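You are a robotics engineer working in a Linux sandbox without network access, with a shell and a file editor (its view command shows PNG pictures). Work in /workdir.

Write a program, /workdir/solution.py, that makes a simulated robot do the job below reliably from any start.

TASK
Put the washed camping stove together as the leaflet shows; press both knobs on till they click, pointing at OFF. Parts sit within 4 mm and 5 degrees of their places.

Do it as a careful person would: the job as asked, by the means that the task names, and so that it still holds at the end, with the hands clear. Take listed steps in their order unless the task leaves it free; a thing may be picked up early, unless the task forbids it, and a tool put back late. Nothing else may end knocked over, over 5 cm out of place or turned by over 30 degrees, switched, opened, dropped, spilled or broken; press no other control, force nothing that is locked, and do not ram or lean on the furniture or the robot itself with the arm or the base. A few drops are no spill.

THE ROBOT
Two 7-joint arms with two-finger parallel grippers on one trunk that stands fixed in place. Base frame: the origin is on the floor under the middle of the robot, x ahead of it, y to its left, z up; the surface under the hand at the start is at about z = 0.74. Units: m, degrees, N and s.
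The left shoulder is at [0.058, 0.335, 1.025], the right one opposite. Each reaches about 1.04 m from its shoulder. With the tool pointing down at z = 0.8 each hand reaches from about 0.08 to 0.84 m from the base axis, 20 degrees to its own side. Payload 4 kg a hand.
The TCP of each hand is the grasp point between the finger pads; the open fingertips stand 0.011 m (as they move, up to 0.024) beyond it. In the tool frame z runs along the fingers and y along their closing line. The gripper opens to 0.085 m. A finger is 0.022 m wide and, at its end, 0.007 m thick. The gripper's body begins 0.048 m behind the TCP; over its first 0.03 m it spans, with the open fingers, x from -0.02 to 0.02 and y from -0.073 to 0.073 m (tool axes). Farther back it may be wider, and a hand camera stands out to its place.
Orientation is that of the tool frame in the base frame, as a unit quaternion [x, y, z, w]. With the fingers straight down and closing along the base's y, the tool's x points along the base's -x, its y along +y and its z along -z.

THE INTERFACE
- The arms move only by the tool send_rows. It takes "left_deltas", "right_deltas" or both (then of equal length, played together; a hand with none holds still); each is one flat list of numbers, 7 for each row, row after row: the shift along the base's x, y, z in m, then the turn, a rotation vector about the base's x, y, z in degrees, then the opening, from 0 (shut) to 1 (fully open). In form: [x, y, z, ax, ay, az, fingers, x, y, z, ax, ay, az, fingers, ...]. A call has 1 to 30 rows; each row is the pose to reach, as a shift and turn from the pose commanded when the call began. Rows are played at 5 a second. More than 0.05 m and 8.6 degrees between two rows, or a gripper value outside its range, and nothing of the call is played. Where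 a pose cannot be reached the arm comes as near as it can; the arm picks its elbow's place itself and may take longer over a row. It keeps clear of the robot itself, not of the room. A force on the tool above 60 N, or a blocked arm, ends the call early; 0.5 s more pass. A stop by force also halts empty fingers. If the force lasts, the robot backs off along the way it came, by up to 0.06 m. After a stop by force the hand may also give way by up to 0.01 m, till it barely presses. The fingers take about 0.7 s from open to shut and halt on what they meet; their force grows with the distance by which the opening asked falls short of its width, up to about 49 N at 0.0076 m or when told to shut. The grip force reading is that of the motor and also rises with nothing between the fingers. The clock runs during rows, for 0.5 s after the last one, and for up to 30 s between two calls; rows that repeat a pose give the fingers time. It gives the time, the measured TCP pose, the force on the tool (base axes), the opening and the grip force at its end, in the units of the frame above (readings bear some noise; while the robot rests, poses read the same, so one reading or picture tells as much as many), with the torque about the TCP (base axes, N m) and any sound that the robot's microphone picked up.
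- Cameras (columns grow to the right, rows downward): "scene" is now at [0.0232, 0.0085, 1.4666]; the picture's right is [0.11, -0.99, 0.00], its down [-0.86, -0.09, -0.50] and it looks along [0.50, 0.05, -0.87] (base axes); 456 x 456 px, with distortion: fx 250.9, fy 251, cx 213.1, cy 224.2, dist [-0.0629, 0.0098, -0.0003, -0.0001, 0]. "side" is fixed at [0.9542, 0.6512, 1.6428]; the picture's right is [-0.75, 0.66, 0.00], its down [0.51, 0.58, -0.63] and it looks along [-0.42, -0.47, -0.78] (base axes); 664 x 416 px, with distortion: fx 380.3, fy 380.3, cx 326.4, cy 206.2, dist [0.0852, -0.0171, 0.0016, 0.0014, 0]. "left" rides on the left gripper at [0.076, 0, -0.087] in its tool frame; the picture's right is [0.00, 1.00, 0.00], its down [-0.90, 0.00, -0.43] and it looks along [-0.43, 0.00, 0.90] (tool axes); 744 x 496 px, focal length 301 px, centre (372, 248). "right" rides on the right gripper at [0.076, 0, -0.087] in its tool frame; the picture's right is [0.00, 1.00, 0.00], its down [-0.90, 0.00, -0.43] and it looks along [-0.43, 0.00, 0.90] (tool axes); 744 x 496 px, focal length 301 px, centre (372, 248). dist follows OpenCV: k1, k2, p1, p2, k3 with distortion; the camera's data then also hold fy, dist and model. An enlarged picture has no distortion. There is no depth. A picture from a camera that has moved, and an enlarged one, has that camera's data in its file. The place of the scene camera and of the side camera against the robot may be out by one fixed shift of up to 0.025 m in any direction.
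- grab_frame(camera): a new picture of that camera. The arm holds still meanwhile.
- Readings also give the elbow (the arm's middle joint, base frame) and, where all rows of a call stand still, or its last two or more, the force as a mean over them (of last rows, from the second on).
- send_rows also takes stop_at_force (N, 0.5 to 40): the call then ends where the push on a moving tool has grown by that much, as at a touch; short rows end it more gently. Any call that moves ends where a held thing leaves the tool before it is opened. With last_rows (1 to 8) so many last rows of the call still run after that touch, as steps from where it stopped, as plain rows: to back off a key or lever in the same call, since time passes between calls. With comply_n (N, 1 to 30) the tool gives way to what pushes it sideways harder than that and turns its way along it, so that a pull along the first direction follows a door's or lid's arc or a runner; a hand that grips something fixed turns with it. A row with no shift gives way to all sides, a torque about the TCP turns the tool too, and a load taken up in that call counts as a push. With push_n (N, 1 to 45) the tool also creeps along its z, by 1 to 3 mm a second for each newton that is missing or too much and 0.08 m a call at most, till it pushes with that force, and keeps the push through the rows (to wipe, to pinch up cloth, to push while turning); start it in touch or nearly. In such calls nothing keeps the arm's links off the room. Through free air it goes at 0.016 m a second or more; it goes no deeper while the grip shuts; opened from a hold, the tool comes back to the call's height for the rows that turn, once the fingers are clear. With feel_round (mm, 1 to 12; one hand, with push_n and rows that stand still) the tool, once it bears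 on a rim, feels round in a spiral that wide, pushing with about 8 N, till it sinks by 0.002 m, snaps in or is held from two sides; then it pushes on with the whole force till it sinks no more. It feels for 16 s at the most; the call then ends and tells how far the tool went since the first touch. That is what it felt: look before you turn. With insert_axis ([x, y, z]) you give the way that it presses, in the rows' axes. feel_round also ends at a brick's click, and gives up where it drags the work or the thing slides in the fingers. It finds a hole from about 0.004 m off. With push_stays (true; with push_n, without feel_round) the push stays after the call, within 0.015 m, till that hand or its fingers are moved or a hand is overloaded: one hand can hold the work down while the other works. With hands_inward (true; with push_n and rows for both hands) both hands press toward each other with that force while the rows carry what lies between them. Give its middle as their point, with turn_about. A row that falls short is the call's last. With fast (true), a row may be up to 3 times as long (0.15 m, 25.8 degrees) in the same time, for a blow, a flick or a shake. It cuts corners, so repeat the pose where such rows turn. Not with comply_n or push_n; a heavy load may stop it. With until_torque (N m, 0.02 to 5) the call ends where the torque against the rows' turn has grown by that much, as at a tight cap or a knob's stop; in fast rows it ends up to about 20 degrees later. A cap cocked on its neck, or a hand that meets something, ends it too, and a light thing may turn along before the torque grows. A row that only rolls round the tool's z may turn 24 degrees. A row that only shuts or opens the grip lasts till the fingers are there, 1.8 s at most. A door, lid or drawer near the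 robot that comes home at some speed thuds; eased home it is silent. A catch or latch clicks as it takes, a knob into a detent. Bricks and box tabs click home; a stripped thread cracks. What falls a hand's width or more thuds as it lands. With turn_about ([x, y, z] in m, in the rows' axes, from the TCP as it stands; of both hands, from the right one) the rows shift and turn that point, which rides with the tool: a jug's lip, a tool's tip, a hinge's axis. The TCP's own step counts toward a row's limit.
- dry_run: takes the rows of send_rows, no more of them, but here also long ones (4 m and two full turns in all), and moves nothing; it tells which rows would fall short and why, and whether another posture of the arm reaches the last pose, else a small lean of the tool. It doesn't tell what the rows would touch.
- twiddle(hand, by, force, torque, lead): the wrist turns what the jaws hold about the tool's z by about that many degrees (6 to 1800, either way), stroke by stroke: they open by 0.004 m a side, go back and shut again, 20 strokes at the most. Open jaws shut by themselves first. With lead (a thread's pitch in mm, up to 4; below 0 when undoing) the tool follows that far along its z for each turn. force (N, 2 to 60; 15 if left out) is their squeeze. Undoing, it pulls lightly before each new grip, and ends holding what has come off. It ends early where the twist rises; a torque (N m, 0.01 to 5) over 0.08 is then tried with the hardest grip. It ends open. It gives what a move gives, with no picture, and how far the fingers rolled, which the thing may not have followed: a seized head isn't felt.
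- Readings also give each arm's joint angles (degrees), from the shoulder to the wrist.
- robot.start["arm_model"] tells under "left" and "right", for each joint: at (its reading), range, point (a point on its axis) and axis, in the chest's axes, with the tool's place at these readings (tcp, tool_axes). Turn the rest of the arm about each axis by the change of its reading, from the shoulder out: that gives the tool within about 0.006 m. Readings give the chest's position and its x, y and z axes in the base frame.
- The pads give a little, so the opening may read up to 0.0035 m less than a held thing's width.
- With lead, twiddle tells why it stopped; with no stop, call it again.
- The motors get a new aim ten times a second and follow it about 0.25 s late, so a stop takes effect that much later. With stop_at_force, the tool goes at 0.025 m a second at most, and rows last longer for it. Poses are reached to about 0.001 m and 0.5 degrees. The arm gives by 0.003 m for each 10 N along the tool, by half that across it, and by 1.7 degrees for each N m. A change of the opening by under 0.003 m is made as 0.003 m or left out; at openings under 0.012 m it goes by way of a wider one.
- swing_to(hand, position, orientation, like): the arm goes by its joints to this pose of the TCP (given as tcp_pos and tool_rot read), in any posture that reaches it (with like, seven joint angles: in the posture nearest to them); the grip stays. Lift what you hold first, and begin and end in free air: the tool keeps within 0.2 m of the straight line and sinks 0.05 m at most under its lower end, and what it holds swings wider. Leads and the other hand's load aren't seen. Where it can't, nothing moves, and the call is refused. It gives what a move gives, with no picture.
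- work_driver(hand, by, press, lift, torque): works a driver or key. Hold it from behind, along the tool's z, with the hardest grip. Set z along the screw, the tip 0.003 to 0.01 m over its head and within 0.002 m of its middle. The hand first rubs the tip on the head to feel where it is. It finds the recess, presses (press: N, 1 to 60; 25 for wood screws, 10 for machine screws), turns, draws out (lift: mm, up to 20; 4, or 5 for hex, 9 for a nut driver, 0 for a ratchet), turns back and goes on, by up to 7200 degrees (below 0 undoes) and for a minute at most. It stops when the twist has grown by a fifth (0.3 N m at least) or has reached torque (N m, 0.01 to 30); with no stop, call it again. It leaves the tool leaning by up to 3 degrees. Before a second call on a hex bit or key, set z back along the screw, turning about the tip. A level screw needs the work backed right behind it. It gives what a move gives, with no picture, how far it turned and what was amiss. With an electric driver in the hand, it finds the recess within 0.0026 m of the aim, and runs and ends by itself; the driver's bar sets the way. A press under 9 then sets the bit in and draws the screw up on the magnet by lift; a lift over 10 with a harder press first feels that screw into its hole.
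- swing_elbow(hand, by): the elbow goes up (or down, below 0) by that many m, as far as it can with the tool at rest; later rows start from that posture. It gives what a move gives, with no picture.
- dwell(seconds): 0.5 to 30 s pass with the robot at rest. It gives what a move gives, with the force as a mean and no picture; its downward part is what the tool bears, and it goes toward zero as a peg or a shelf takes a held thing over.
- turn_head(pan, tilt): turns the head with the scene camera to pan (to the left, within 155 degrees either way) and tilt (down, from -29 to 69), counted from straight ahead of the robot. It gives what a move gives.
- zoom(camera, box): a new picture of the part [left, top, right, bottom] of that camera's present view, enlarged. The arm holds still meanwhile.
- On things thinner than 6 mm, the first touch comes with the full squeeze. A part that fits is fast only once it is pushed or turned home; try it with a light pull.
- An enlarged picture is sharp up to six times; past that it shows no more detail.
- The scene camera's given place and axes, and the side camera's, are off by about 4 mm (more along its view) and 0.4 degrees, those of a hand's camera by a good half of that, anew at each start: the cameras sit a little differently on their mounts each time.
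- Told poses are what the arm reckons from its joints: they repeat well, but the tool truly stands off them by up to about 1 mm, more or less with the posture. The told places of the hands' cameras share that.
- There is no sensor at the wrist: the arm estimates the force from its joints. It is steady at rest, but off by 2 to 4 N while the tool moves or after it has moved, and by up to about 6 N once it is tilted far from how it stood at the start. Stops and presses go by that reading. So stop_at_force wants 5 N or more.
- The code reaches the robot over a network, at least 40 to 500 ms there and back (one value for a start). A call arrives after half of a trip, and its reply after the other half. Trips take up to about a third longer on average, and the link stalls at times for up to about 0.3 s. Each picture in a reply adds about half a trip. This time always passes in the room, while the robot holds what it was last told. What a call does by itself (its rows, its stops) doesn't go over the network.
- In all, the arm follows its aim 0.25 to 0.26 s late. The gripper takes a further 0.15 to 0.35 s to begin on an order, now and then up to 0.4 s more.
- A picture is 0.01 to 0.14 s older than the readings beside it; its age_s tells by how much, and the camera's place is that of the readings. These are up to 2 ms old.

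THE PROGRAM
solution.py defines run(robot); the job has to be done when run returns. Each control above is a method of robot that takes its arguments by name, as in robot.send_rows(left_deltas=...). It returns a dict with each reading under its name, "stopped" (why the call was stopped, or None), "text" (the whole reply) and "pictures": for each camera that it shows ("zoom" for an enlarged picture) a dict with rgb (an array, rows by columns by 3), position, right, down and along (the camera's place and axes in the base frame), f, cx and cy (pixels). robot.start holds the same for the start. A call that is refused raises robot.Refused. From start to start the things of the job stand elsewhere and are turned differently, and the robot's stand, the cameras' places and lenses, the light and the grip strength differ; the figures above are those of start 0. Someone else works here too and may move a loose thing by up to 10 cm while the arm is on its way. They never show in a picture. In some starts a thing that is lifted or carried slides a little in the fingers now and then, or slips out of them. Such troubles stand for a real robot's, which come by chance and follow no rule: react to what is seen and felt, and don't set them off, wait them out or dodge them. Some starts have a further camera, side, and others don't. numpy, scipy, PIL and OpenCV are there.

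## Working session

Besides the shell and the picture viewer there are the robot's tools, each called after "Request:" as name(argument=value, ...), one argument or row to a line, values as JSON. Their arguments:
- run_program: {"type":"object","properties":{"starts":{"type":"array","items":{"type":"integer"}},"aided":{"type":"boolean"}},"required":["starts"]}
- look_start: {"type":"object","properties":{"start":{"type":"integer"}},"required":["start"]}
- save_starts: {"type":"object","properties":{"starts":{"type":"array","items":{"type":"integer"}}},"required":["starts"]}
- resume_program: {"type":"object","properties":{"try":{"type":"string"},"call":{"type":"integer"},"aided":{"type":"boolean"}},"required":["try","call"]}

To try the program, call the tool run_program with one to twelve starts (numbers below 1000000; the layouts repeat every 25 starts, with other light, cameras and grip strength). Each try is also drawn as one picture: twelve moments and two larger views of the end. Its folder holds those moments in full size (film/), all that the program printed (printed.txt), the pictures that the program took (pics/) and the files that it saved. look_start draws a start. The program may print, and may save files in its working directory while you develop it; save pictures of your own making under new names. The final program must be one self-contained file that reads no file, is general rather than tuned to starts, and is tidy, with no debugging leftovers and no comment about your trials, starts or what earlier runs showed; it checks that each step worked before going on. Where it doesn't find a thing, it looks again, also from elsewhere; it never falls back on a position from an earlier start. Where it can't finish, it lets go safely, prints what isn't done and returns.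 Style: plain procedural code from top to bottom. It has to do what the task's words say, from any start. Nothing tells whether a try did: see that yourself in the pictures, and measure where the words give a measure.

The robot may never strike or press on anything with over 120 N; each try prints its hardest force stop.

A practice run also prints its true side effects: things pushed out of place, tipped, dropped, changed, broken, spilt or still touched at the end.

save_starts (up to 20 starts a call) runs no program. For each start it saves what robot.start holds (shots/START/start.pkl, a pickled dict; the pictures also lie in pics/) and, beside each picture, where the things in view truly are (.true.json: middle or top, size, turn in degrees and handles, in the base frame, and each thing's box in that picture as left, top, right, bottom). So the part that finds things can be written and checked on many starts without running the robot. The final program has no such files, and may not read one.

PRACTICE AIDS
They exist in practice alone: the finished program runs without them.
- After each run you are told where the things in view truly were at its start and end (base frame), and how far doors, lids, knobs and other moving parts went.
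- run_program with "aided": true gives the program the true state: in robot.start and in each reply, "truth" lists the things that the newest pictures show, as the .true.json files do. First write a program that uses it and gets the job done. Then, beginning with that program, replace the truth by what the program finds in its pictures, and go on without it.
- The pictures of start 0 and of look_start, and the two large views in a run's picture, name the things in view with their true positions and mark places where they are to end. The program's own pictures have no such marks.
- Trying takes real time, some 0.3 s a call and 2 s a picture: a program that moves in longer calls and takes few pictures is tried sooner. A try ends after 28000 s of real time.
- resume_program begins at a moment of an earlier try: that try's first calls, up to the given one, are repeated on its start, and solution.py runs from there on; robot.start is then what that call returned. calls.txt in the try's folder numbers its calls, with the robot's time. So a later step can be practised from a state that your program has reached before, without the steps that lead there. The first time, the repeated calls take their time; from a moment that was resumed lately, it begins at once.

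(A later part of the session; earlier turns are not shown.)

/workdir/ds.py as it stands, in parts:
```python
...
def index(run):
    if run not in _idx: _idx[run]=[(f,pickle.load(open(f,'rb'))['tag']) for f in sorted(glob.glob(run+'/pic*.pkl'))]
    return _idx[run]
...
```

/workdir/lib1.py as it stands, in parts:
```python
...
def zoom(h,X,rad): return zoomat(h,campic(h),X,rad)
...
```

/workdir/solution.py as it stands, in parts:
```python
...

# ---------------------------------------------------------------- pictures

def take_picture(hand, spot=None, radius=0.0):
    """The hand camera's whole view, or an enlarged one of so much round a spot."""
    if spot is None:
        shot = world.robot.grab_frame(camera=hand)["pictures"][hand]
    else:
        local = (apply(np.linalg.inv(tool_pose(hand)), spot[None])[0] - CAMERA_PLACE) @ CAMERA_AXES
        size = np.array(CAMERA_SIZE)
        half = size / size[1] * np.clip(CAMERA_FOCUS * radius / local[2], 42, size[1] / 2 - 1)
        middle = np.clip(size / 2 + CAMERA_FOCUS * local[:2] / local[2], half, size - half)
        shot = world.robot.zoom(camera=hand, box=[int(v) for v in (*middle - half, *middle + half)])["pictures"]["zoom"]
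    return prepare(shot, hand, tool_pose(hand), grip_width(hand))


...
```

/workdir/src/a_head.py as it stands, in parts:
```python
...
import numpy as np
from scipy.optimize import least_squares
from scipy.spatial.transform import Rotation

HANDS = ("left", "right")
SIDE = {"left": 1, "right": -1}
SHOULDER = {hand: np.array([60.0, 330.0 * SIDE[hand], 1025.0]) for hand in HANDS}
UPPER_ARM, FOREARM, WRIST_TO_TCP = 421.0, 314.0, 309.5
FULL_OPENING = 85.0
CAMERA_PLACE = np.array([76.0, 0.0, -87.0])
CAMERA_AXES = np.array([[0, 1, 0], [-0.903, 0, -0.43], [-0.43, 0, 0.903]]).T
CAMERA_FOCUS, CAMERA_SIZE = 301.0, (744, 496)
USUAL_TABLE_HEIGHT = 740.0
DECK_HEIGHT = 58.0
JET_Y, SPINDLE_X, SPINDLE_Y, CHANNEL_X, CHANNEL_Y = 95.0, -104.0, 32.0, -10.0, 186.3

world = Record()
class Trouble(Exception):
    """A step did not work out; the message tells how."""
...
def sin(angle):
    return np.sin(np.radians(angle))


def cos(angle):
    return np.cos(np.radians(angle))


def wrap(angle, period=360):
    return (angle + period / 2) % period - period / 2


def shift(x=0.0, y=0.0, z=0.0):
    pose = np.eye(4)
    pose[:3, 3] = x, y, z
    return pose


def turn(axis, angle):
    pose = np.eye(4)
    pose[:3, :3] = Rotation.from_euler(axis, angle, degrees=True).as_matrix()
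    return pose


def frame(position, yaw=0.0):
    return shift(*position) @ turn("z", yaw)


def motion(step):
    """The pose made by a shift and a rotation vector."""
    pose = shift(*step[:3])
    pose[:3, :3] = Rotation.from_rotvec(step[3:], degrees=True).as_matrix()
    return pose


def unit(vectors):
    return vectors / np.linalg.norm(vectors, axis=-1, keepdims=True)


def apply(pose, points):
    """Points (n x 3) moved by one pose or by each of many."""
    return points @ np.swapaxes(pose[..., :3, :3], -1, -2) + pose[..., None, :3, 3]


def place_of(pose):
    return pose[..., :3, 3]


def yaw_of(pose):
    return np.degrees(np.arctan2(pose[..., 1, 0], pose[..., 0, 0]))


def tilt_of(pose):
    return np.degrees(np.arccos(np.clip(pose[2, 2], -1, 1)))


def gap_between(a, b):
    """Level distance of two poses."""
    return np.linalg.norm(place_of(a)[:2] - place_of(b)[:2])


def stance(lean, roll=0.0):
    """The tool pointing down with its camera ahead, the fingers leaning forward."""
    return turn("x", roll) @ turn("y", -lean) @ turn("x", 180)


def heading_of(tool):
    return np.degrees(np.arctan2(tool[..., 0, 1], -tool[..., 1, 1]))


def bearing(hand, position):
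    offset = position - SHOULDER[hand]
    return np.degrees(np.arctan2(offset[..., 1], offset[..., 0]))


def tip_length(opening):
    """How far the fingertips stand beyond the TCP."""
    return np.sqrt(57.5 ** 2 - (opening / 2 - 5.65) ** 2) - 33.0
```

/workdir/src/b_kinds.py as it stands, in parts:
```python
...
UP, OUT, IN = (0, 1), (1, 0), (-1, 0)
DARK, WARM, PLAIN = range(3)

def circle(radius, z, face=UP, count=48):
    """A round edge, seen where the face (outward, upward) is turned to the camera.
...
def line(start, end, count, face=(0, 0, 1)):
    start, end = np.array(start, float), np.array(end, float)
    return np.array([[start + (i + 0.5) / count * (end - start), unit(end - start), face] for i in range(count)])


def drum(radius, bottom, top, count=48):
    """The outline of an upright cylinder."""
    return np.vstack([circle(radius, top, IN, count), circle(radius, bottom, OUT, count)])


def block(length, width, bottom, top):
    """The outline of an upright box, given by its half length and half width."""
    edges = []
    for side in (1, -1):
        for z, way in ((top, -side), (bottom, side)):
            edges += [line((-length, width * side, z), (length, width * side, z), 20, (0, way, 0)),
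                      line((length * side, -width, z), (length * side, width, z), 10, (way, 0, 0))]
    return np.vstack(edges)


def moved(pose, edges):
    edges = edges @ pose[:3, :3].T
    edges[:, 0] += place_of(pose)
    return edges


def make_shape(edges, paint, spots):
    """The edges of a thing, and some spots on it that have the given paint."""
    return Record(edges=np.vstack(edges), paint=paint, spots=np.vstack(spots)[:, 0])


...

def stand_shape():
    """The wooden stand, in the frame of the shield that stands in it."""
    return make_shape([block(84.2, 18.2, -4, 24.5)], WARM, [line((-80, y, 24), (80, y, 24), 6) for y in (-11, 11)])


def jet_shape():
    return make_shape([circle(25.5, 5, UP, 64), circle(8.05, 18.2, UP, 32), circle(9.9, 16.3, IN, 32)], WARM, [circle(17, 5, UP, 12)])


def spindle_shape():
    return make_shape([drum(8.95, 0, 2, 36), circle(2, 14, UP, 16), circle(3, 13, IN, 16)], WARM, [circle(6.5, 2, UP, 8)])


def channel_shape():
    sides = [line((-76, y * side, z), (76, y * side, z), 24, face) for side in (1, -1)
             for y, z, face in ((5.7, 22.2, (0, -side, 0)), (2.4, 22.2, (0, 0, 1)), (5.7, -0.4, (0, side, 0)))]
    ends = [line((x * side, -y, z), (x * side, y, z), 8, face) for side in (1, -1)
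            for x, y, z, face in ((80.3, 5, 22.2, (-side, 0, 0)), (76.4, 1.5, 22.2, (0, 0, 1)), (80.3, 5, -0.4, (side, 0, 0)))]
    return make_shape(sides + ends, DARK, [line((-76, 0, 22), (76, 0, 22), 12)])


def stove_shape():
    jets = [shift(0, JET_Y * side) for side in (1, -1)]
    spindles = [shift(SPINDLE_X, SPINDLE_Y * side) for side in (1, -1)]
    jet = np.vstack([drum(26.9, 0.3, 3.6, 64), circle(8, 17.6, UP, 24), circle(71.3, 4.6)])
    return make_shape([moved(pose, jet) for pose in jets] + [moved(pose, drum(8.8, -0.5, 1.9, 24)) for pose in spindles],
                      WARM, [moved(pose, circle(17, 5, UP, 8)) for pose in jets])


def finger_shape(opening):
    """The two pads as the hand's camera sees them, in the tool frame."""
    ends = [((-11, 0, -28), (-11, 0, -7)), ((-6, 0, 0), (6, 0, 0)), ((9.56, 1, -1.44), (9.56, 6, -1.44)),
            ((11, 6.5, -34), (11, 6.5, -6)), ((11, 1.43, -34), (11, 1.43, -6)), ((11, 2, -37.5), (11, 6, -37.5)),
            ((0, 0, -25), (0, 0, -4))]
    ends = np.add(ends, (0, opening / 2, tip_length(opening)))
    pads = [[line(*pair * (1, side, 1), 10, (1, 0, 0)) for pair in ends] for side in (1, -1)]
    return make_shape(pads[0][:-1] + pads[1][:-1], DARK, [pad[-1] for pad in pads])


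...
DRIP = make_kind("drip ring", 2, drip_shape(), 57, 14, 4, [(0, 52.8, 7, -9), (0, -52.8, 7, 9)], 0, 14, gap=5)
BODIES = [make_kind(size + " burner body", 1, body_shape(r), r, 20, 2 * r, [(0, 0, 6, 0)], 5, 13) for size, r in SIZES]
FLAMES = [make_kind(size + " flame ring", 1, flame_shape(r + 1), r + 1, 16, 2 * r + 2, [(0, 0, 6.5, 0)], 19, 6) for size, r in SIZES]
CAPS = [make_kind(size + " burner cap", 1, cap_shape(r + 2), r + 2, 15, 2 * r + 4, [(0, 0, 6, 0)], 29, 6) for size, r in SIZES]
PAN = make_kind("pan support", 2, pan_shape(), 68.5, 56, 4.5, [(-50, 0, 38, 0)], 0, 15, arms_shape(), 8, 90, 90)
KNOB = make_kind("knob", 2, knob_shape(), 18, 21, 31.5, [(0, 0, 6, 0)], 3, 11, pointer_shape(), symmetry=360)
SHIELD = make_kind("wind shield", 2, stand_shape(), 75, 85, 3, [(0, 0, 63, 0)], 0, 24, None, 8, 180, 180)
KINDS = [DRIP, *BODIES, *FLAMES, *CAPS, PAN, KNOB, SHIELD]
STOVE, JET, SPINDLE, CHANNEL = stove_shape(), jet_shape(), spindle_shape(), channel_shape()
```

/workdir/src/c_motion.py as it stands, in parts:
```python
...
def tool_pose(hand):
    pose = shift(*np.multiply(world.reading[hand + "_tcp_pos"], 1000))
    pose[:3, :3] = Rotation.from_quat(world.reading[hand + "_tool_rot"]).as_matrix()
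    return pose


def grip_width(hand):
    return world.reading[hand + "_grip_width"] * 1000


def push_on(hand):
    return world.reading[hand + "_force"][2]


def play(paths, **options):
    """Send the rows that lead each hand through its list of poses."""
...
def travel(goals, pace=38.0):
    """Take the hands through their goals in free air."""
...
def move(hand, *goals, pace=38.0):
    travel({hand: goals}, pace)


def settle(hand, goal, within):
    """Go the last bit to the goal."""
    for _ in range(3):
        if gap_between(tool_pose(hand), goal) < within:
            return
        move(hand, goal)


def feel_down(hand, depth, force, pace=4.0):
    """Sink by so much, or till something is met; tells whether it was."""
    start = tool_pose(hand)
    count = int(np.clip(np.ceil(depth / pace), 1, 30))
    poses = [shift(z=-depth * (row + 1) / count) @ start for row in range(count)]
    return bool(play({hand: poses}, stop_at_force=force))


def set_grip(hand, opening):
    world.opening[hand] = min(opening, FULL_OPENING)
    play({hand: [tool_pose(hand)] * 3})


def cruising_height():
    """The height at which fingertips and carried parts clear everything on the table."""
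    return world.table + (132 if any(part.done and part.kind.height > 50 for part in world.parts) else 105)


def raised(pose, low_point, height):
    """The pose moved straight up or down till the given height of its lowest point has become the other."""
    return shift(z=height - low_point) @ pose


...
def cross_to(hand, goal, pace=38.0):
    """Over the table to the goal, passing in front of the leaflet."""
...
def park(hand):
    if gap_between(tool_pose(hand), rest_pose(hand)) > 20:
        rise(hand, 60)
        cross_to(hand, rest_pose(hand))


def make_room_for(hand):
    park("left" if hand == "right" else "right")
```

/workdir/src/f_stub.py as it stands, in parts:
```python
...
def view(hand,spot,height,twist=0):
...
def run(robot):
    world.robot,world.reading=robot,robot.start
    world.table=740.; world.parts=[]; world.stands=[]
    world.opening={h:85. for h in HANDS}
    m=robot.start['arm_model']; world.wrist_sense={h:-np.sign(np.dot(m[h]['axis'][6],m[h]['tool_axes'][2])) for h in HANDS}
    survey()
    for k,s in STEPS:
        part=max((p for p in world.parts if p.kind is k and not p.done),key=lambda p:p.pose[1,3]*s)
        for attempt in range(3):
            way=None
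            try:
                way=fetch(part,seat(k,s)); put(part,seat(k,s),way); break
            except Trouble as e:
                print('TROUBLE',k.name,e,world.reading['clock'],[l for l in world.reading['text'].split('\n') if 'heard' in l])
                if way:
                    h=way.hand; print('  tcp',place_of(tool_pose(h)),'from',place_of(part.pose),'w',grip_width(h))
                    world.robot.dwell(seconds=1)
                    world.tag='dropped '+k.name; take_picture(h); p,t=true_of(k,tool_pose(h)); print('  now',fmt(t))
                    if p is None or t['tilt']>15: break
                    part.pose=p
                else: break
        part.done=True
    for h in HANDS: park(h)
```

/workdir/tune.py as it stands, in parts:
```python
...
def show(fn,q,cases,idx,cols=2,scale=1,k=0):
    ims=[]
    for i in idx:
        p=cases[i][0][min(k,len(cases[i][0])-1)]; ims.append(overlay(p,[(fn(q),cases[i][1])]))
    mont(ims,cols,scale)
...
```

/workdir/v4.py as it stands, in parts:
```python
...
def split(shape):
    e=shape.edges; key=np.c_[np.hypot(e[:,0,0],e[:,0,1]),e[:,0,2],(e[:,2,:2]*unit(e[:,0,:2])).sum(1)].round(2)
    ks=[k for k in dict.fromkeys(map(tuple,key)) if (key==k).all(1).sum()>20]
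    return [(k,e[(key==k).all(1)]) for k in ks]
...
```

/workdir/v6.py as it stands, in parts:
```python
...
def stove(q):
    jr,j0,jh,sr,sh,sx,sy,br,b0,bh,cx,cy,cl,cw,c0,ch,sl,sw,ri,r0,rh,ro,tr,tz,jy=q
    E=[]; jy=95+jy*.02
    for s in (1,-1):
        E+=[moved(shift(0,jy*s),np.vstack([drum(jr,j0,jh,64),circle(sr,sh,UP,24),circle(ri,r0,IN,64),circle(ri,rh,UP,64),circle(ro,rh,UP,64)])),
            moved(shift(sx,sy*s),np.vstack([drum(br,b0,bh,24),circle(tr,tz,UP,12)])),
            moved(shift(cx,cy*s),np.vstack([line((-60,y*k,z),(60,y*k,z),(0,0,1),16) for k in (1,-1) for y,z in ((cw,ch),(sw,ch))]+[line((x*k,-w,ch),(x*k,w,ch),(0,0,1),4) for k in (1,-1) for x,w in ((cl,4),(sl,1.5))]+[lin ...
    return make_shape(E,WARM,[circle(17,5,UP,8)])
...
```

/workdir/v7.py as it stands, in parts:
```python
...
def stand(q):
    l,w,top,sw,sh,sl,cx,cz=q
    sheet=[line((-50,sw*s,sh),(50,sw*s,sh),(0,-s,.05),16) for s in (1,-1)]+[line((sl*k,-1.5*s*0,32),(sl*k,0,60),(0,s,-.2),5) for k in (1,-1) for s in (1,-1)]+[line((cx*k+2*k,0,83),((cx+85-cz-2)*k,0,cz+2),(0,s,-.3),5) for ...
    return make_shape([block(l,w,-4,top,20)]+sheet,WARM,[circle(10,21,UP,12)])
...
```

```bash
cd /workdir; grep -rh -i "heard" runs/01[01]_start0/*.txt | head -5; cp -r src /tmp/src_old; python3 - <<'E'
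s=open('src/b_kinds.py').read()
a=s.index("def block("); b=s.index("def moved(")
s=s[:a]+s[b:]
a=s.index("def stand_shape("); b=s.index("def jet_shape(")
s=s[:a]+'''def sheet_shape():
    """A wind shield; its ends show only from the side."""
    edges = [line((-54, 1.2 * side, 84.6), (54, 1.2 * side, 84.6), 16, (0, -side, 0.05)) for side in (1, -1)]
    for end in (1, -1):
        for side in (1, -1):
            edges += [line((75 * end, 0, 30), (75 * end, 0, 64), 6, (0, side, -0.2)),
                      line((59 * end, 0, 83), (73 * end, 0, 69), 5, (0, side, -0.2))]
    return make_shape(edges, None, [line((-50, 0, 60), (50, 0, 60), 4)])


def stand_shape():
    """A wind shield in its wooden stand."""
    edges = [sheet_shape().edges]
    for side in (1, -1):
        edges += [line((-84, 18.2 * side, 24.5), (84, 18.2 * side, 24.5), 20, (0, side, 0.3)),
                  line((-84, 18.2 * side, -4), (84, 18.2 * side, -4), 20, (0, side, -0.1)),
                  line((84.2 * side, -18, 24.5), (84.2 * side, 18, 24.5), 12, (-side, 0, 0)),
                  line((84.2 * side, -18, -4), (84.2 * side, 18, -4), 12, (side, 0, 0))]
    return make_shape(edges, WARM, [line((-80, y, 20), (80, y, 20), 6) for y in (-11, 11)])


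'''+s[b:]
a=s.index("def stove_shape("); b=s.index("def finger_shape(")
s=s[:a]+'''def stove_shape():
    burner = np.vstack([drum(26.9, 0.3, 3.6), circle(71.3, 4.6, UP, 64)])
    edges, spots = [], []
    for side in (1, -1):
        channel = shift(CHANNEL_X, CHANNEL_Y * side)
        edges += [moved(shift(0, JET_Y * side), burner), moved(channel, channel_shape().edges[::2]),
                  moved(shift(SPINDLE_X, SPINDLE_Y * side), drum(8.8, -0.5, 1.9, 24))]
        spots.append(moved(channel, line((-76, 0, 15), (76, 0, 15), 12)))
    return make_shape(edges, DARK, spots)


'''+s[b:]
s=s.replace("STOVE, JET, SPINDLE, CHANNEL = stove_shape(), jet_shape(), spindle_shape(), channel_shape()","STOVE, JET, SPINDLE, CHANNEL, SHEET = stove_shape(), jet_shape(), spindle_shape(), channel_shape(), sheet_shape()")
s=s.replace("DARK, WARM, PLAIN = range(3)","ANY, DARK, WARM, PLAIN = range(4)").replace("make_shape(edges, None,","make_shape(edges, ANY,")
open('src/b_kinds.py','w').write(s)

s=open('src/a_head.py').read()
s=s.replace('''    """The pose made by a shift and a rotation vector."""
    pose = shift(*step[:3])
    pose[:3, :3] = Rotation.from_rotvec(step[3:], degrees=True).as_matrix()
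    return pose
''','''    """The pose made by a shift and a rotation vector; or many of them."""
    pose = np.tile(np.eye(4), (*step.shape[:-1], 1, 1))
    pose[..., :3, 3] = step[..., :3]
    pose[..., :3, :3] = Rotation.from_rotvec(step[..., 3:], degrees=True).as_matrix()
    return pose


def step_of(pose):
    return np.r_[place_of(pose), Rotation.from_matrix(pose[:3, :3]).as_rotvec(degrees=True)]
''')
s=s.replace("from scipy.optimize import least_squares\n","from numpy.linalg import inv, norm\n")
s=s.replace('''CAMERA_AXES = np.array([[0, 1, 0], [-0.903, 0, -0.43], [-0.43, 0, 0.903]]).T
CAMERA_FOCUS, CAMERA_SIZE = 301.0, (744, 496)
USUAL_TABLE_HEIGHT = 740.0
DECK_HEIGHT = 58.0
''','''TABLE, DECK = 740.0, 798.0
''')
s=s.replace("np.linalg.norm","norm")
open('src/a_head.py','w').write(s)
s=open('src/c_motion.py').read().replace("np.linalg.norm","norm").replace("world.table","TABLE")
open('src/c_motion.py','w').write(s)
E
cat > src/d_pic.py <<'E'
# ---------------------------------------------------------------- pictures

def take_picture(hand, spot=None, radius=0.0):
    """The hand camera's whole view, or an enlarged one of so much round a spot."""
    tool, camera = tool_pose(hand), world.camera[hand]
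    if spot is None:
        shot = world.robot.grab_frame(camera=hand)["pictures"][hand]
    else:
        local = apply(inv(tool @ camera.mount), spot[None])[0]
        half = camera.size / camera.size[1] * np.clip(camera.focus * radius / local[2], 42, camera.size[1] / 2 - 1)
        middle = np.clip(camera.size / 2 + camera.focus * local[:2] / local[2], half, camera.size - half)
        shot = world.robot.zoom(camera=hand, box=[int(v) for v in (*middle - half, *middle + half)])["pictures"]["zoom"]
    return prepare(shot, hand, tool, grip_width(hand))


def prepare(shot, hand, tool, opening):
    """A picture with its camera's data, and with a map of where the fingers leave it free."""
    colour = cv2.GaussianBlur(shot["rgb"].astype(np.float32), (0, 0), 0.8)
    picture = Record(hand=hand, tool=tool, pose=tool @ world.camera[hand].mount, focus=shot["f"], colour=colour,
                     centre=np.array([shot["cx"], shot["cy"]]), size=np.array(colour.shape[1::-1]), layers={})
    picture.free = np.pad(np.ones(np.subtract(colour.shape[:2], 6), np.float32), 3)
    half, tip = opening / 2, tip_length(opening)
    pieces = ([(11.5, half - 0.5, half + 7.5, tip), (11.5, half - 0.5, half + 7.5, tip - 38)],
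              [(8.5, half, half + 11, tip - 7), (8.5, half, half + 16, tip - 14), (13, half, half + 18, tip - 38)],
              [(20, half - 1, half + 14, tip - 44), (15, half, half + 32, tip - 46), (20, 0, 66 + half / 4, -82)])
    for side in (1, -1):
        for piece in pieces:
            corners = np.array([(x * a, y * side, z) for x, *ys, z in piece for y in ys for a in (1, -1)])
            cv2.fillConvexPoly(picture.free, cv2.convexHull(project(picture, apply(tool, corners)).astype(np.int32)), 0)
    return picture


def project(picture, points):
    return to_pixels(picture, apply(inv(picture.pose), points))


def to_pixels(picture, local):
    return picture.centre - 0.5 + picture.focus * local[..., :2] / np.maximum(local[..., 2:], 10)


def pixel_size(picture, points):
    """How many millimetres a pixel covers at these points."""
    return max(np.median((points - place_of(picture.pose)) @ picture.pose[:3, 2]), 10) / picture.focus


def sample(image, pixels):
    return cv2.remap(image, pixels.astype(np.float32), None, cv2.INTER_LINEAR)


def warmth_of(colour):
    return np.log((colour[..., 0] + 15) / (colour[..., 2] + 15))


def layers_of(picture, shrink):
    """The picture made smaller, as layers: the share of each paint, then its edges with their directions doubled."""
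    if shrink not in picture.layers:
        colour, free = (cv2.resize(image, None, fx=1 / shrink, fy=1 / shrink, interpolation=cv2.INTER_AREA)
                        for image in (picture.colour, picture.free))
        smooth = np.log((cv2.GaussianBlur(colour, (0, 0), 0.8) if shrink > 1 else colour) + 15)
        slope = (cv2.Sobel(smooth, -1, 1, 0) + 1j * cv2.Sobel(smooth, -1, 0, 1)) / 8
        edges = (slope ** 2).mean(axis=2) / ((np.abs(slope) ** 2).mean(axis=2) + 0.014 ** 2)
        bright = np.log(colour + 15).mean(axis=2)
        bright -= np.percentile(bright[free >= np.median(free)], 70)
        warm = np.clip((warmth_of(colour) - world.camera[picture.hand].tint - 0.1) / 0.1, 0, 1)
        dark = np.clip((-0.3 - bright) / 0.25, 0, 1) * (1 - warm)
        layers = np.dstack([np.ones_like(free), dark, warm, 1 - dark - warm, edges.real, edges.imag])
        picture.layers[shrink] = np.pad(layers * (free > 0.99)[..., None], ((1, 1), (1, 1), (0, 0))).astype(np.float32)
    return picture.layers[shrink]


# ---------------------------------------------------------------- matching shapes to pictures

def agreement(shape, picture, poses, grain, stride=1):
    """For each pose, how well the shape's edges and paint show in the picture: about 1 at best, about 0 by chance."""
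    points, ways, faces = np.moveaxis(shape.edges[::stride].astype(np.float32), 1, 0)
    views = (inv(picture.pose) @ poses).astype(np.float32)
    shrink = int(np.clip(round(0.6 * grain / pixel_size(picture, place_of(poses))), 1, 12))
    layers = layers_of(picture, shrink)

    def read(pixels):
        cells = np.clip((pixels + 0.5) / shrink + 1, 0, np.subtract(layers.shape[1::-1], 1)).astype(int)
        return layers[cells[..., 1], cells[..., 0]]

    eyes = -np.einsum("kij,ki->kj", views[:, :3, :3], place_of(views))
    facing = eyes @ faces.T > (points * faces).sum(axis=1)
    pixels = to_pixels(picture, apply(views, points))
    way = (to_pixels(picture, apply(views, points + ways)) - pixels) @ (1, 1j) + 1e-9
    way = (way / np.abs(way)) ** 2
    found, spots = read(pixels) * facing[..., None], read(to_pixels(picture, apply(views, shape.spots)))
    edges = -(found[..., 4] * way.real + found[..., 5] * way.imag).sum(axis=1)
    edges /= np.maximum(found[..., ANY].sum(axis=1), 0.6 * facing.sum(axis=1) + 1)
    paint = (spots[..., shape.paint].sum(axis=1) + 0.25) / (spots[..., ANY].sum(axis=1) + 0.5)
    return edges * (0.25 + 0.75 * paint)


def edge_offsets(picture, edges, reach):
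    """The visible edge points, the ways across them, how far along these the picture has its edge, and how clearly."""
    eye = place_of(picture.pose)
    points, ways, faces = np.moveaxis(edges, 1, 0)
    across = unit(np.cross(ways, points - eye))
    size = pixel_size(picture, points)
    reach = max(reach, 1.5 * size)
    count = int(np.ceil(reach / size)) + 2
    offsets = size * np.arange(-count, count + 1)
    pixels = project(picture, points[:, None] + offsets[:, None] * across[:, None])
    along = (project(picture, points + size * ways) - project(picture, points))[:, None]
    profile = sum(sample(picture.colour, pixels + step * along) for step in (-1.5, 0, 1.5)) / 3
    slope = np.sqrt(((profile[:, 2:] - profile[:, :-2]) ** 2).mean(axis=2)) / 2
    before, middle, after = slope[:, :-2], slope[:, 1:-1], slope[:, 2:]
    contrast = middle / (profile[:, 2:-2].mean(axis=2) + 15) * ((middle >= before) & (middle > after))
    best = np.arange(len(points)), (np.sqrt(contrast) * np.exp(-(offsets[2:-2] / reach) ** 2)).argmax(axis=1)
    before, middle, after = before[best], middle[best], after[best]
    offset = offsets[2:-2][best[1]] + size * np.clip((before - after) / np.minimum(before - 2 * middle + after, -1e-6), -1, 1) / 2
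    seen = sample(picture.free, pixels[:, [count - 3, count + 3]]).min(axis=1) > 0.99
    seen &= ((eye - points) * faces).sum(axis=1) > 0
    return points[seen], across[seen], offset[seen], np.clip(contrast[best] / 0.02 - 0.3, 0, 1)[seen], size


def refine(shape, picture, pose, spread, reach, prior):
    """The pose at which the shape's edges lie best on those of the picture, and the share of them that do.

    The spread tells how far it may differ from the prior pose, along and about its own axes.
    """
    spread = np.array(spread, float)
    for narrowing in (1, 1, 0.7, 0.5, 0.4, 0.3, 0.25, 0.2):
        points, across, offset, trust, size = edge_offsets(picture, moved(pose, shape.edges), reach * narrowing)
        levers = np.radians(np.cross(points - place_of(pose), across))
        rows = spread * np.c_[across @ pose[:3, :3], levers @ pose[:3, :3]]
        weight = trust / (1 + (offset / max(reach * narrowing / 2, 0.7 * size)) ** 2) ** 2 / (0.3 ** 2 + size ** 2)
        drift = step_of(inv(prior) @ pose) / np.maximum(spread, 1e-3) * (spread > 0)
        step = np.linalg.solve(np.eye(6) + rows.T @ (weight[:, None] * rows), rows.T @ (weight * offset) - drift)
        pose = pose @ motion(spread * step)
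    hits = (trust > 0.3) & (np.abs(offset) < 0.35 + size)
    return pose, hits.sum() / max(len(hits), 0.25 * len(shape.edges))


def poses_round(middle, reach, step, turns=(0,)):
    """A level grid of poses round the given one, each with these turns."""
    xs, ys = (step * np.arange(-(extent // step), extent // step + 1) for extent in np.broadcast_to(reach, 2))
    poses = np.tile(np.array([middle @ turn("z", angle) for angle in turns]), (len(xs), len(ys), 1, 1, 1))
    poses[..., 0, 3] += xs[:, None, None]
    poses[..., 1, 3] += ys[:, None]
    return poses.reshape(-1, 4, 4)


def scatter(pose, spread, count):
    """Poses strewn round the given one, some close by and some as far as the spread suggests."""
    steps = np.random.default_rng(0).normal(size=(count, 6)) * np.linspace(0, 1.3, count)[:, None] ** 0.5
    return pose @ motion(steps * spread)


def best_poses(shape, picture, poses, grain, count, apart):
    """So many of the poses that agree best with the picture and are not close to each other, with their scores."""
    if len(poses) > 3000:
        stride = max(len(shape.edges) // 30, 1)
        rough = np.concatenate([agreement(shape, picture, poses[first:first + 10000], grain, stride)
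                                for first in range(0, len(poses), 10000)])
        poses = poses[np.argsort(-rough)[:1200]]
    scores, chosen = agreement(shape, picture, poses, grain), []
    while len(chosen) < count and scores.max() > -1:
        chosen.append(Record(pose=poses[scores.argmax()], score=scores.max(), picture=picture))
        scores[norm(place_of(poses) - place_of(chosen[-1].pose), axis=1) < apart] = -1
    return chosen


def locate(shape, picture, poses, grain, spread, prior=None):
    """The best fit that starts from one of the poses.  Its quality is near 1 when the thing is plainly there."""
    fits = best_poses(shape, picture, poses, grain, 4, 1.6 * grain)
    for fit in fits:
        fit.pose, share = refine(shape, picture, fit.pose, spread, 1.4 * grain, fit.pose if prior is None else prior)
        fit.quality = (share + agreement(shape, picture, fit.pose[None], grain)[0]) / 2
    return max(fits, key=lambda fit: fit.quality)


def add_turn(kind, fit, grain, spread):
    """The fit of a round outline, with the turn that the marks on the part show."""
    if kind.marks is None:
        return fit
    turns = wrap(np.arange(72) * kind.symmetry / 72, kind.symmetry)
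    turned = best_poses(kind.marks, fit.picture, poses_round(fit.pose, 0, 1, turns), grain, 1, 1)[0]
    return locate(kind.shape, fit.picture, turned.pose[None], grain, (*spread[:5], 10))


def pin_down(kind, picture, pose, reach, grain):
    """The fit of a part that stands level within this reach of the pose."""
    turns = np.arange(-6, 6.1, 1.5) if kind is SHIELD else (0,)
    spread = (reach, reach, 0.4, 0, 0, 10 if kind is SHIELD else 0)
    return add_turn(kind, locate(kind.outline, picture, poses_round(pose, reach, grain, turns), grain, spread), grain, spread)


def pin_loosely(kind, picture, pose, spread, count=6000):
    """The fit of a part that may also lie higher, lower or tilted."""
    fit = locate(kind.outline, picture, scatter(pose, spread, count), 1.2, spread, pose)
    return add_turn(kind, fit, 1.2, spread)


E
cat > src/e_plan.py <<'E'
# ---------------------------------------------------------------- choosing a grasp

def seat_of(part):
    x, y = (SPINDLE_X, SPINDLE_Y) if part.kind is KNOB else (CHANNEL_X, CHANNEL_Y) if part.kind is SHIELD else (0, JET_Y)
    return world.stove @ frame((x, y * part.side, part.kind.seat), 45 if part.kind is PAN else 0)


def on_stove(poses, margin=0.0):
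    x, y, _ = np.moveaxis(place_of(inv(world.stove) @ poses), -1, 0)
    return (np.abs(x + 23) < 106 + margin) & (np.abs(y) < 195 + margin)


def gripper_points(opening):
    """Points on the outside of the hand, in the tool frame."""
    half, tip = opening / 2, tip_length(opening)
    layers = [(tip, 11, half + 7.5), (tip - 7, 11, half + 10), (tip - 12, 11, half + 14), (tip - 24, 11, half + 14),
              (tip - 36, 15, half + 18), (tip - 46, 19, half + 36), (-45, 20, max(half + 36, 55)),
              (-70, 20, 66 + half / 4), (-97, 20, 66 + half / 4), (-125, 39, 39), (-190, 46, 46), (-260, 46, 46)]
    points = [(x * a, y * side, z) for z, x, y in layers for a in (-1, 0, 1) for side in (-1, 1)]
    points += [(x, half * side, tip) for x in (-11, 11) for side in (-1, 1)]
    points += [(x, y, z) for x, z in ((66, -95), (103, -100), (103, -128), (-57, -96), (-57, -136)) for y in (-19, 19)]
    points += [(90, y, z) for z in (-150, -195) for y in (-46, 0, 46)]
    return np.array(points, float)


def obstacles(handled, spot):
    """Upright boxes with round corners, as (pose, half length, half width, corner radius, top).

    The handled part is left out, and so is all that it is meant to sit on at the given spot.
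    """
    boxes = []
    for side in (1, -1):
        boxes += [(world.stove @ shift(CHANNEL_X, CHANNEL_Y * side), 82, 7, 0, DECK + 24),
                  (world.stove @ shift(0, JET_Y * side), 0, 0, 10, DECK + 18),
                  (world.stove @ shift(SPINDLE_X, SPINDLE_Y * side), 0, 0, 3, DECK + 14)]
    for part in world.parts:
        if part is not handled and part.pose is not None:
            size = (75, 5, 0) if part.kind is SHIELD else (0, 0, part.kind.radius)
            boxes.append((part.pose, *size, part.pose[2, 3] + part.kind.height))
    boxes = [box for box in boxes if gap_between(box[0], spot) > 6]
    boxes += [(part.stand, 84, 18, 0, TABLE + 30) for part in world.parts if part.stand is not None]
    return boxes + [(world.stove @ shift(-23), 106, 195, 0, DECK)]


def leaflet_zone():
    """Boxes that fill the room behind the stove where the leaflet leans; it does not reach where a part has stood."""
    edges = world.leaflet_edges
    for part in world.parts:
        if part.pose is not None:
            x, y, _ = place_of(inv(world.stove) @ part.pose)
            if x + part.kind.radius > 190:
                side = 1 if y > 0 else -1
                edges[side] = min(edges[side], abs(y) - part.kind.radius - 15)
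    middle, width = (edges[1] - edges[-1]) / 2, (edges[1] + edges[-1]) / 2
    return [(world.stove @ shift(250 + 17 * step, middle), 100, width, 0, TABLE + 35 * (step + 1)) for step in range(8)]


def room_to(box, points):
    """For each set of points, the least distance to the box; below zero inside it."""
    pose, length, width, radius, top = box
    flat = np.abs((points[..., :2] - pose[:2, 3]) @ turn("z", yaw_of(pose))[:2, :2]) - (length, width)
    beside = norm(np.maximum(flat, 0), axis=-1) + np.minimum(flat.max(axis=-1), 0) - radius
    return np.maximum(beside, 2.5 * (points[..., 2] - top)).min(axis=-1)


def crowding(tools, opening, boxes):
    """A cost for each tool pose that grows as the hand comes close to anything."""
    points = apply(tools, gripper_points(opening))
    rooms = np.array([room_to(box, points) for box in boxes] + [10 * (points[..., 2].min(axis=-1) - TABLE)])
    cost = np.where(rooms < 1, np.inf, (np.maximum(10 - rooms, 0) / 3) ** 2).sum(axis=0)
    return cost + (np.maximum(10 - np.min([room_to(box, points) for box in leaflet_zone()], axis=0), 0) / 5) ** 2


def strain(hand, tools):
    """A cost for each tool pose that grows toward the limits of the arm."""
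    wrist = place_of(tools) - WRIST_TO_TCP * tools[:, :3, 2]
    offset = wrist - SHOULDER[hand]
    span = norm(offset, axis=1)
    ahead = bearing(hand, wrist)
    twist = np.abs(wrap(heading_of(tools) - ahead))
    knee = np.arccos(np.clip((FOREARM ** 2 + span ** 2 - UPPER_ARM ** 2) / (2 * FOREARM * span), -1, 1))
    slope = np.arcsin(offset[:, 2] / span) - knee
    forearm = np.c_[np.cos(slope) * cos(ahead), np.cos(slope) * sin(ahead), np.sin(slope)]
    bend = np.degrees(np.arccos(np.clip(np.sum(forearm * tools[:, :3, 2], axis=1), -1, 1)))
    across = np.maximum(-SIDE[hand] * ahead - 30, 0)
    cost = (twist / 80) ** 2 + (np.maximum(span - 670, 0) / 25) ** 2 + (across / 20) ** 2
    return np.where((span < 718) & (span > 310) & (twist < 140) & (bend < 105), cost, np.inf)


def grasp_of(kind, hold, lean):
    """The tool's pose in the frame of the part that it holds."""
    x, y, z, roll = hold
    return shift(x, y, z) @ stance(lean, roll) @ shift(8 * sin(lean), 0, -tip_length(kind.width))


def plan(part, goal):
    """The cheapest way to take the part and put it down at the goal, or None.

    It names the hand, the tool's pose in the part's frame, and the turn that the part gets against the goal.
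    """
    kind, best = part.kind, None
    angles = np.arange(0, 360, 10)
    spins = np.array([turn("z", angle) for angle in angles])
    fitting = ((angles[:, None] - angles) % kind.symmetry == 0) & (angles[:, None] % kind.grip_step == 0)
    ends = (part.pose, goal)
    nearby = [obstacles(part, end) for end in ends]
    for hold in kind.holds:
        for lean in range(0, 46, 5):
            if best and lean / 8 > best.cost:
                break
            grasps = spins @ grasp_of(kind, hold, lean)
            tools = [end @ grasps for end in ends]
            tight = [crowding(tools[i], kind.width + 2 * gap, nearby[i]) for i, gap in enumerate((kind.gap, 4))]
            for hand in HANDS:
                costs = [tight[i] + np.maximum(strain(hand, tools[i]), strain(hand, raised(
                    tools[i], ends[i][2, 3], cruising_height()))) for i in (0, 1)]
                total = np.where(fitting, costs[0][:, None] + costs[1], np.inf) + lean / 8 + (lean / 25) ** 4
                take, put = np.unravel_index(np.argmin(total), total.shape)
                if total[take, put] < (best.cost if best else np.inf):
                    best = Record(cost=total[take, put], hand=hand, hold=hold, grasp=grasps[take],
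                                  spin=turn("z", angles[put] - angles[take]))
    return best


E
mv src/f_stub.py /tmp/f_stub.py
cat > src/f_find.py <<'E'
# ---------------------------------------------------------------- finding things

def set_up(robot):
    world.robot, world.reading = robot, robot.start
    world.opening = {hand: FULL_OPENING for hand in HANDS}
    world.wrist_sense, world.camera, world.stove = {}, {}, None
    world.leaflet_edges = {1: 320.0, -1: 320.0}
    for hand in HANDS:
        model, shot = robot.start["arm_model"][hand], robot.start["pictures"][hand]
        world.wrist_sense[hand] = -np.sign(np.dot(model["axis"][6], model["tool_axes"][2]))
        told = shift(*np.multiply(shot["position"], 1000))
        told[:3, :3] = Rotation.from_matrix(np.c_[shot["right"], shot["down"], shot["along"]]).as_matrix()
        world.camera[hand] = Record(mount=inv(tool_pose(hand)) @ told, focus=shot["f"], calibrated=False,
                                    size=np.array(shot["rgb"].shape[1::-1]), tint=np.median(warmth_of(shot["rgb"] * 1.0)))
    pairs = ([DRIP] * 2, BODIES, FLAMES, CAPS, [PAN] * 2, [KNOB] * 2, [SHIELD] * 2)
    world.parts = [Record(kind=kind, side=side, pose=None, stand=None, done=False)
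                   for pair in pairs for kind, side in zip(pair, (1, -1))]


def calibrate(hand):
    """Find from the open finger pads how the camera truly sits on the hand."""
    camera, shape = world.camera[hand], finger_shape(grip_width(hand))
    picture = take_picture(hand, place_of(tool_pose(hand) @ shift(z=-5)), 45)
    picture.free[3:-3, 3:-3] = 1
    steps = np.mgrid[-6:6.1:0.75, -7.5:7.6:0.75, -14:14.1:2].reshape(3, -1).T @ camera.mount[:3, :3].T
    fit = locate(shape, picture, picture.tool @ motion(np.c_[steps, 0 * steps]), 0.75, (5, 5, 5, 0.2, 0.2, 0.2))
    if fit.quality > 0.6:
        camera.mount, camera.calibrated = inv(fit.pose) @ picture.pose, True


def overview(offset=0):
    """Pictures of the whole table from both hands."""
    pictures = []
    for hand in HANDS:
        rise(hand, 60)
        world.opening[hand] = FULL_OPENING
    rows = ((500, 12), (620, 18), (740, 28))
    for y, (x, lean) in [(450, row) for row in rows] + [(160, row) for row in rows[::-1]]:
        travel({hand: [frame((x + offset, (y + offset) * SIDE[hand], TABLE + 420)) @ stance(lean) @ shift(*-CAMERA_PLACE)]
                for hand in HANDS})
        for hand in HANDS:
            if not world.camera[hand].calibrated:
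                calibrate(hand)
            pictures.append(take_picture(hand))
    for hand in HANDS:
        world.camera[hand].tint = np.percentile(np.concatenate(
            [warmth_of(picture.colour)[picture.free > 0] for picture in pictures if picture.hand == hand]), 75)
    return pictures


def in_view(picture, poses):
    pixels = project(picture, place_of(poses))
    return sample(picture.free, pixels.reshape(-1, 1, 2)[:32000])[:, 0] > 0.99 if len(poses) <= 32000 else np.concatenate(
        [in_view(picture, poses[:32000]), in_view(picture, poses[32000:])])


def find_stove(pictures):
    fits = []
    for picture in pictures:
        if abs(picture.pose[1, 3]) < 300:
            poses = poses_round(frame((picture.pose[0, 3] + 60, 0, DECK)), (110, 220), 5, range(-10, 11, 2))
            rough = best_poses(STOVE, picture, poses, 5, 1, 1)[0]
            fits.append(locate(STOVE, picture, poses_round(rough.pose, 6, 1.5, (-1, 0, 1)), 1.5, (5, 5, 3, 0, 0, 3)))
    fits = [fit for fit in fits if fit.quality > 0.55]
    if not fits:
        return False
    best = max(fits, key=lambda fit: fit.quality)
    steps = [step_of(inv(best.pose) @ fit.pose) for fit in fits if gap_between(fit.pose, best.pose) < 6]
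    pose = best.pose @ motion(np.median(steps, axis=0))
    world.stove = frame((*place_of(pose)[:2], DECK), yaw_of(pose))
    for part in world.parts:
        if part.done:
            part.pose = seat_of(part)
    return True


def candidates(kind, pictures, count):
    """The best fits of such a part standing on the table."""
    grain, turns = (6, range(0, 180, 6)) if kind is SHIELD else (3, (0,))
    rough = []
    for picture in pictures:
        ray = picture.pose[:3, :3] @ (0, -0.3, 1)
        middle = place_of(picture.pose) + ray * (TABLE - picture.pose[2, 3]) / ray[2]
        poses = poses_round(frame((*middle[:2], TABLE + (4 if kind is SHIELD else 0))), (200, 240), grain, turns)
        poses = poses[~on_stove(poses, 10)]
        if len(poses):
            rough += best_poses(kind.outline, picture, poses, grain, count, kind.radius)
    chosen = []
    for fit in sorted(rough, key=lambda fit: -fit.score):
        if len(chosen) < 2 * count and sum(gap_between(fit.pose, other.pose) < kind.radius for other in chosen) < 2:
            chosen.append(fit)
    return [pin_down(kind, fit.picture, fit.pose, 5, 1.5) for fit in chosen]


def spacing(kind):
    """The room that such a part takes for itself round its middle."""
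    return 18 if kind is SHIELD else 0.75 * kind.radius


def find_parts(pictures):
    """Give each missing part the best fit that no other part has."""
    missing = [part for part in world.parts if part.pose is None]
    fits = [(kind, fit) for kind in KINDS if any(part.kind is kind for part in missing)
            for fit in candidates(kind, pictures, kind.count + 2)]
    for kind, fit in sorted(fits, key=lambda pair: -pair[1].quality):
        waiting = [part for part in missing if part.kind is kind and part.pose is None]
        taken = any(gap_between(part.pose, fit.pose) < spacing(kind) + spacing(part.kind)
                    for part in world.parts if part.pose is not None)
        if waiting and not taken and fit.quality > 0.62:
            part = max(waiting, key=lambda part: part.side * (fit.pose[1, 3] - world.stove[1, 3]))
            part.pose = fit.pose
            part.stand = fit.pose if kind is SHIELD else None
    for kind in KINDS:
        pair = [part for part in missing if part.kind is kind and part.pose is not None]
        if len(pair) == 2 and pair[0].pose[1, 3] < pair[1].pose[1, 3]:
            pair[0].pose, pair[0].stand, pair[1].pose, pair[1].stand = pair[1].pose, pair[1].stand, pair[0].pose, pair[0].stand


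def survey():
    """Find the stove and all parts whose place is not known, from other viewpoints too if need be."""
    for offset in (0, 50, -30):
        pictures = overview(offset)
        if find_stove(pictures) or world.stove is not None:
            find_parts(pictures)
            if all(part.pose is not None for part in world.parts):
                return
    if world.stove is None:
        raise Trouble("the stove was not found")


def look_down_on(spot, height, turned=0):
    """A picture from above, taken by the hand that gets there best."""
    views = []
    for hand in HANDS:
        leans = np.arange(5, 46, 5)
        tools = np.array([frame(spot, bearing(hand, spot) + turned) @ shift(-height * np.tan(np.radians(lean - 11)), 0, height)
                          @ stance(lean) @ shift(*-CAMERA_PLACE) for lean in leans])
        costs = strain(hand, tools) + crowding(tools, FULL_OPENING, obstacles(None, shift())) + np.abs(leans - 12) / 8
        views.append((costs.min() + abs(spot[1] - SHOULDER[hand][1]) / 500, hand, tools[costs.argmin()]))
    _, hand, tool = min(views, key=lambda view: view[0])
    make_room_for(hand)
    rise(hand)
    world.opening[hand] = FULL_OPENING
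    move(hand, tool)
    return take_picture(hand)


def search(part, last_seen):
    """Find a part again that is not where it was."""
    part.pose = None
    for turned in (0, 40):
        find_parts([look_down_on(np.r_[place_of(last_seen)[:2], TABLE], 330, turned)])
        if part.pose is not None:
            return
    survey()


E
cat > src/g_job.py <<'E'
# ---------------------------------------------------------------- the steps of the job

def middle_of(kind, pose):
    return place_of(pose @ shift(z=kind.height / 2))


def look_closely(hand, part):
    """The pose of the part under the hand, or None if it isn't there."""
    kind = part.kind
    picture = take_picture(hand, middle_of(kind, part.pose), kind.radius + 25)
    fit = pin_down(kind, picture, part.pose, 12, 1.2)
    return fit.pose if fit.quality > 0.68 else None


def take(part):
    """Pick the part up; returns the way of holding it, or None if it has to be tried anew."""
    kind, way = part.kind, plan(part, seat_of(part))
    if way is None:
        raise Trouble("no hand can take it where it lies")
    hand = way.hand
    make_room_for(hand)
    rise(hand)
    world.opening[hand] = kind.width + 2 * kind.gap
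    tool, clear = part.pose @ way.grasp, kind.height - way.hold[2] + 15
    cross_to(hand, raised(tool, part.pose[2, 3] + way.hold[2], max(cruising_height(), part.pose[2, 3] + kind.height + 15)))
    move(hand, shift(z=clear) @ tool, pace=25)
    expected, part.pose = part.pose, look_closely(hand, part)
    if part.pose is None:
        search(part, expected)
        return None
    if gap_between(part.pose, expected) > 6 or abs(wrap(yaw_of(part.pose) - yaw_of(expected))) > 12:
        return None
    tool = part.pose @ way.grasp
    settle(hand, shift(z=clear) @ tool, 0.8)
    feel_down(hand, tool_pose(hand)[2, 3] - tool[2, 3], 10, 5)
    if tool_pose(hand)[2, 3] < tool[2, 3] + 2.5:
        set_grip(hand, 0)
        if abs(grip_width(hand) - kind.width) < 2.5:
            way.held = inv(tool_pose(hand)) @ part.pose
            way.held[1, 3] = inv(way.grasp)[1, 3]
            world.carried = Record(part=part, way=way)
            return way
        set_grip(hand, kind.width + 2 * kind.gap)
    rise(hand)
    return None


def look_in_hand(part, way):
    """Measure how the part sits in the fingers now."""
    kind, tool = part.kind, tool_pose(way.hand)
    if abs(grip_width(way.hand) - kind.width) > 3 or grip_width(way.hand) < 1:
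        raise Trouble("it is not in the fingers")
    if kind is not SHIELD:
        picture = take_picture(way.hand, middle_of(kind, tool @ way.held), kind.radius + 18)
        fit = pin_loosely(kind, picture, tool @ way.held, (2, 2, 3, 2.5, 2.5, 0), 3000)
        if fit.quality < 0.5:
            raise Trouble("it can't be made out in the fingers")
        way.held = inv(tool) @ fit.pose


def look_at_seat(part, hand):
    """The part's seat, measured on what it is to sit on."""
    kind, seat = part.kind, seat_of(part)
    stack = [other for other in world.parts if other.done and other.side == part.side and other.kind is not DRIP]
    if kind is KNOB or kind is SHIELD or not stack:
        shape, height = SPINDLE if kind is KNOB else CHANNEL if kind is SHIELD else JET, 0
    else:
        shape, height = stack[-1].kind.shape, stack[-1].kind.seat
    base = seat @ shift(z=height - kind.seat)
    picture = take_picture(hand, place_of(base @ shift(z=10)), np.abs(shape.edges[:, 0, :2]).max() + 18)
    fit = locate(shape, picture, poses_round(base, 10, 0.8), 0.8, (5, 5, 0.4, 0, 0, 0.3 if kind is SHIELD else 0), base)
    if fit.quality < 0.55:
        raise Trouble("its seat is not to be seen")
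    return frame((*place_of(fit.pose)[:2], seat[2, 3]), yaw_of(fit.pose))


def put(part, way):
    """Carry the part to its seat and lower it till it is down on it."""
    kind, hand = part.kind, way.hand
    rise(hand, tool_pose(hand)[2, 3] - part.pose[2, 3])
    aside = (0, 25) if kind is SHIELD else (-60 - way.hold[0], -0.85 * way.hold[1])
    for nudge in ((0, 0), (0, 0), (1, 0), (-1, 0), (0, 1), (0, -1)):
        seat = seat_of(part)
        tool = raised(seat @ way.spin @ inv(way.held), seat[2, 3], cruising_height())
        cross_to(hand, shift(*turn("z", heading_of(tool))[:2, :2] @ aside) @ tool, pace=30)
        look_in_hand(part, way)
        seat = look_at_seat(part, hand)
        tool = seat @ shift(*np.multiply(nudge, (3 if kind is SHIELD else 1, 1))) @ way.spin @ inv(way.held)
        ready = shift(z=kind.entry + 7) @ tool
        move(hand, raised(tool, seat[2, 3], cruising_height()), ready, pace=25)
        settle(hand, ready, 0.35)
        feel_down(hand, kind.entry + 14, 8)
        short = tool_pose(hand)[2, 3] - tool[2, 3]
        if short < (10 if kind is SHIELD else 2.2):
            return seat
        rise(hand, tool[2, 3] - seat[2, 3])
    raise Trouble("it does not go down on its seat")


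def let_go(hand, kind):
    set_grip(hand, max(13, kind.width + 8))
    world.carried = None
    rise(hand, 30 + (30 if kind is SHIELD else 0))


def check_seat(part, hand, seat):
    """Look whether the part sits as it should."""
    kind = part.kind
    if kind is SHIELD:
        move(hand, shift(y=-70 * part.side, z=30) @ tool_pose(hand))
    picture = take_picture(hand, middle_of(kind, seat), kind.radius + 25)
    if kind is SHIELD:
        spread = (3, 1, 2, 3, 1, 0.5)
        fit = locate(SHEET, picture, scatter(seat, spread, 3000), 1.2, spread, seat)
    else:
        fit = pin_loosely(kind, picture, seat, (2, 2, 1.5, 1.5, 1.5, 0), 3000)
    off = step_of(inv(seat) @ fit.pose)
    if fit.quality < 0.5 or norm(off[:3]) > 3.5 or tilt_of(fit.pose) > 5 or (kind.marks and abs(off[5]) > 3.5):
        part.pose = fit.pose if fit.quality >= 0.5 else seat
        return False
    part.pose = fit.pose
    return True


def press_knob(part, hand):
    """Press the knob down with the shut fingertips, harder and harder, till it clicks."""
    top = place_of(part.pose)[:2], seat_of(part)[2, 3] + KNOB.height
    tool = frame((*top[0], top[1] + tip_length(0)), bearing(hand, place_of(part.pose))) @ stance(0)
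    world.opening[hand] = 0
    move(hand, raised(tool, top[1], cruising_height()), shift(z=8) @ tool, pace=25)
    settle(hand, shift(z=8) @ tool, 0.5)
    rest = push_on(hand)
    clicked = False
    if feel_down(hand, 14, 6, 2):
        while not clicked and push_on(hand) - rest < 50 and tool_pose(hand)[2, 3] > tool[2, 3] - 5:
            stopped = play({hand: [shift(z=-1.5) @ tool_pose(hand)] * 2})
            clicked = bool(world.reading.get("heard"))
            if stopped:
                break
    rise(hand)
    if not clicked:
        raise Trouble("it does not click")


def put_away():
    """Let go safely of what a hand still holds; returns that part."""
    part, way = world.carried.part, world.carried.way
    hand = way.hand
    if grip_width(hand) > max(part.kind.width - 4, 1):
        tool = part.pose @ inv(way.held)
        rise(hand, tool[2, 3] - part.pose[2, 3])
        cross_to(hand, raised(tool, part.pose[2, 3], cruising_height()), pace=30)
        move(hand, shift(z=part.kind.entry + 7) @ tool, pace=25)
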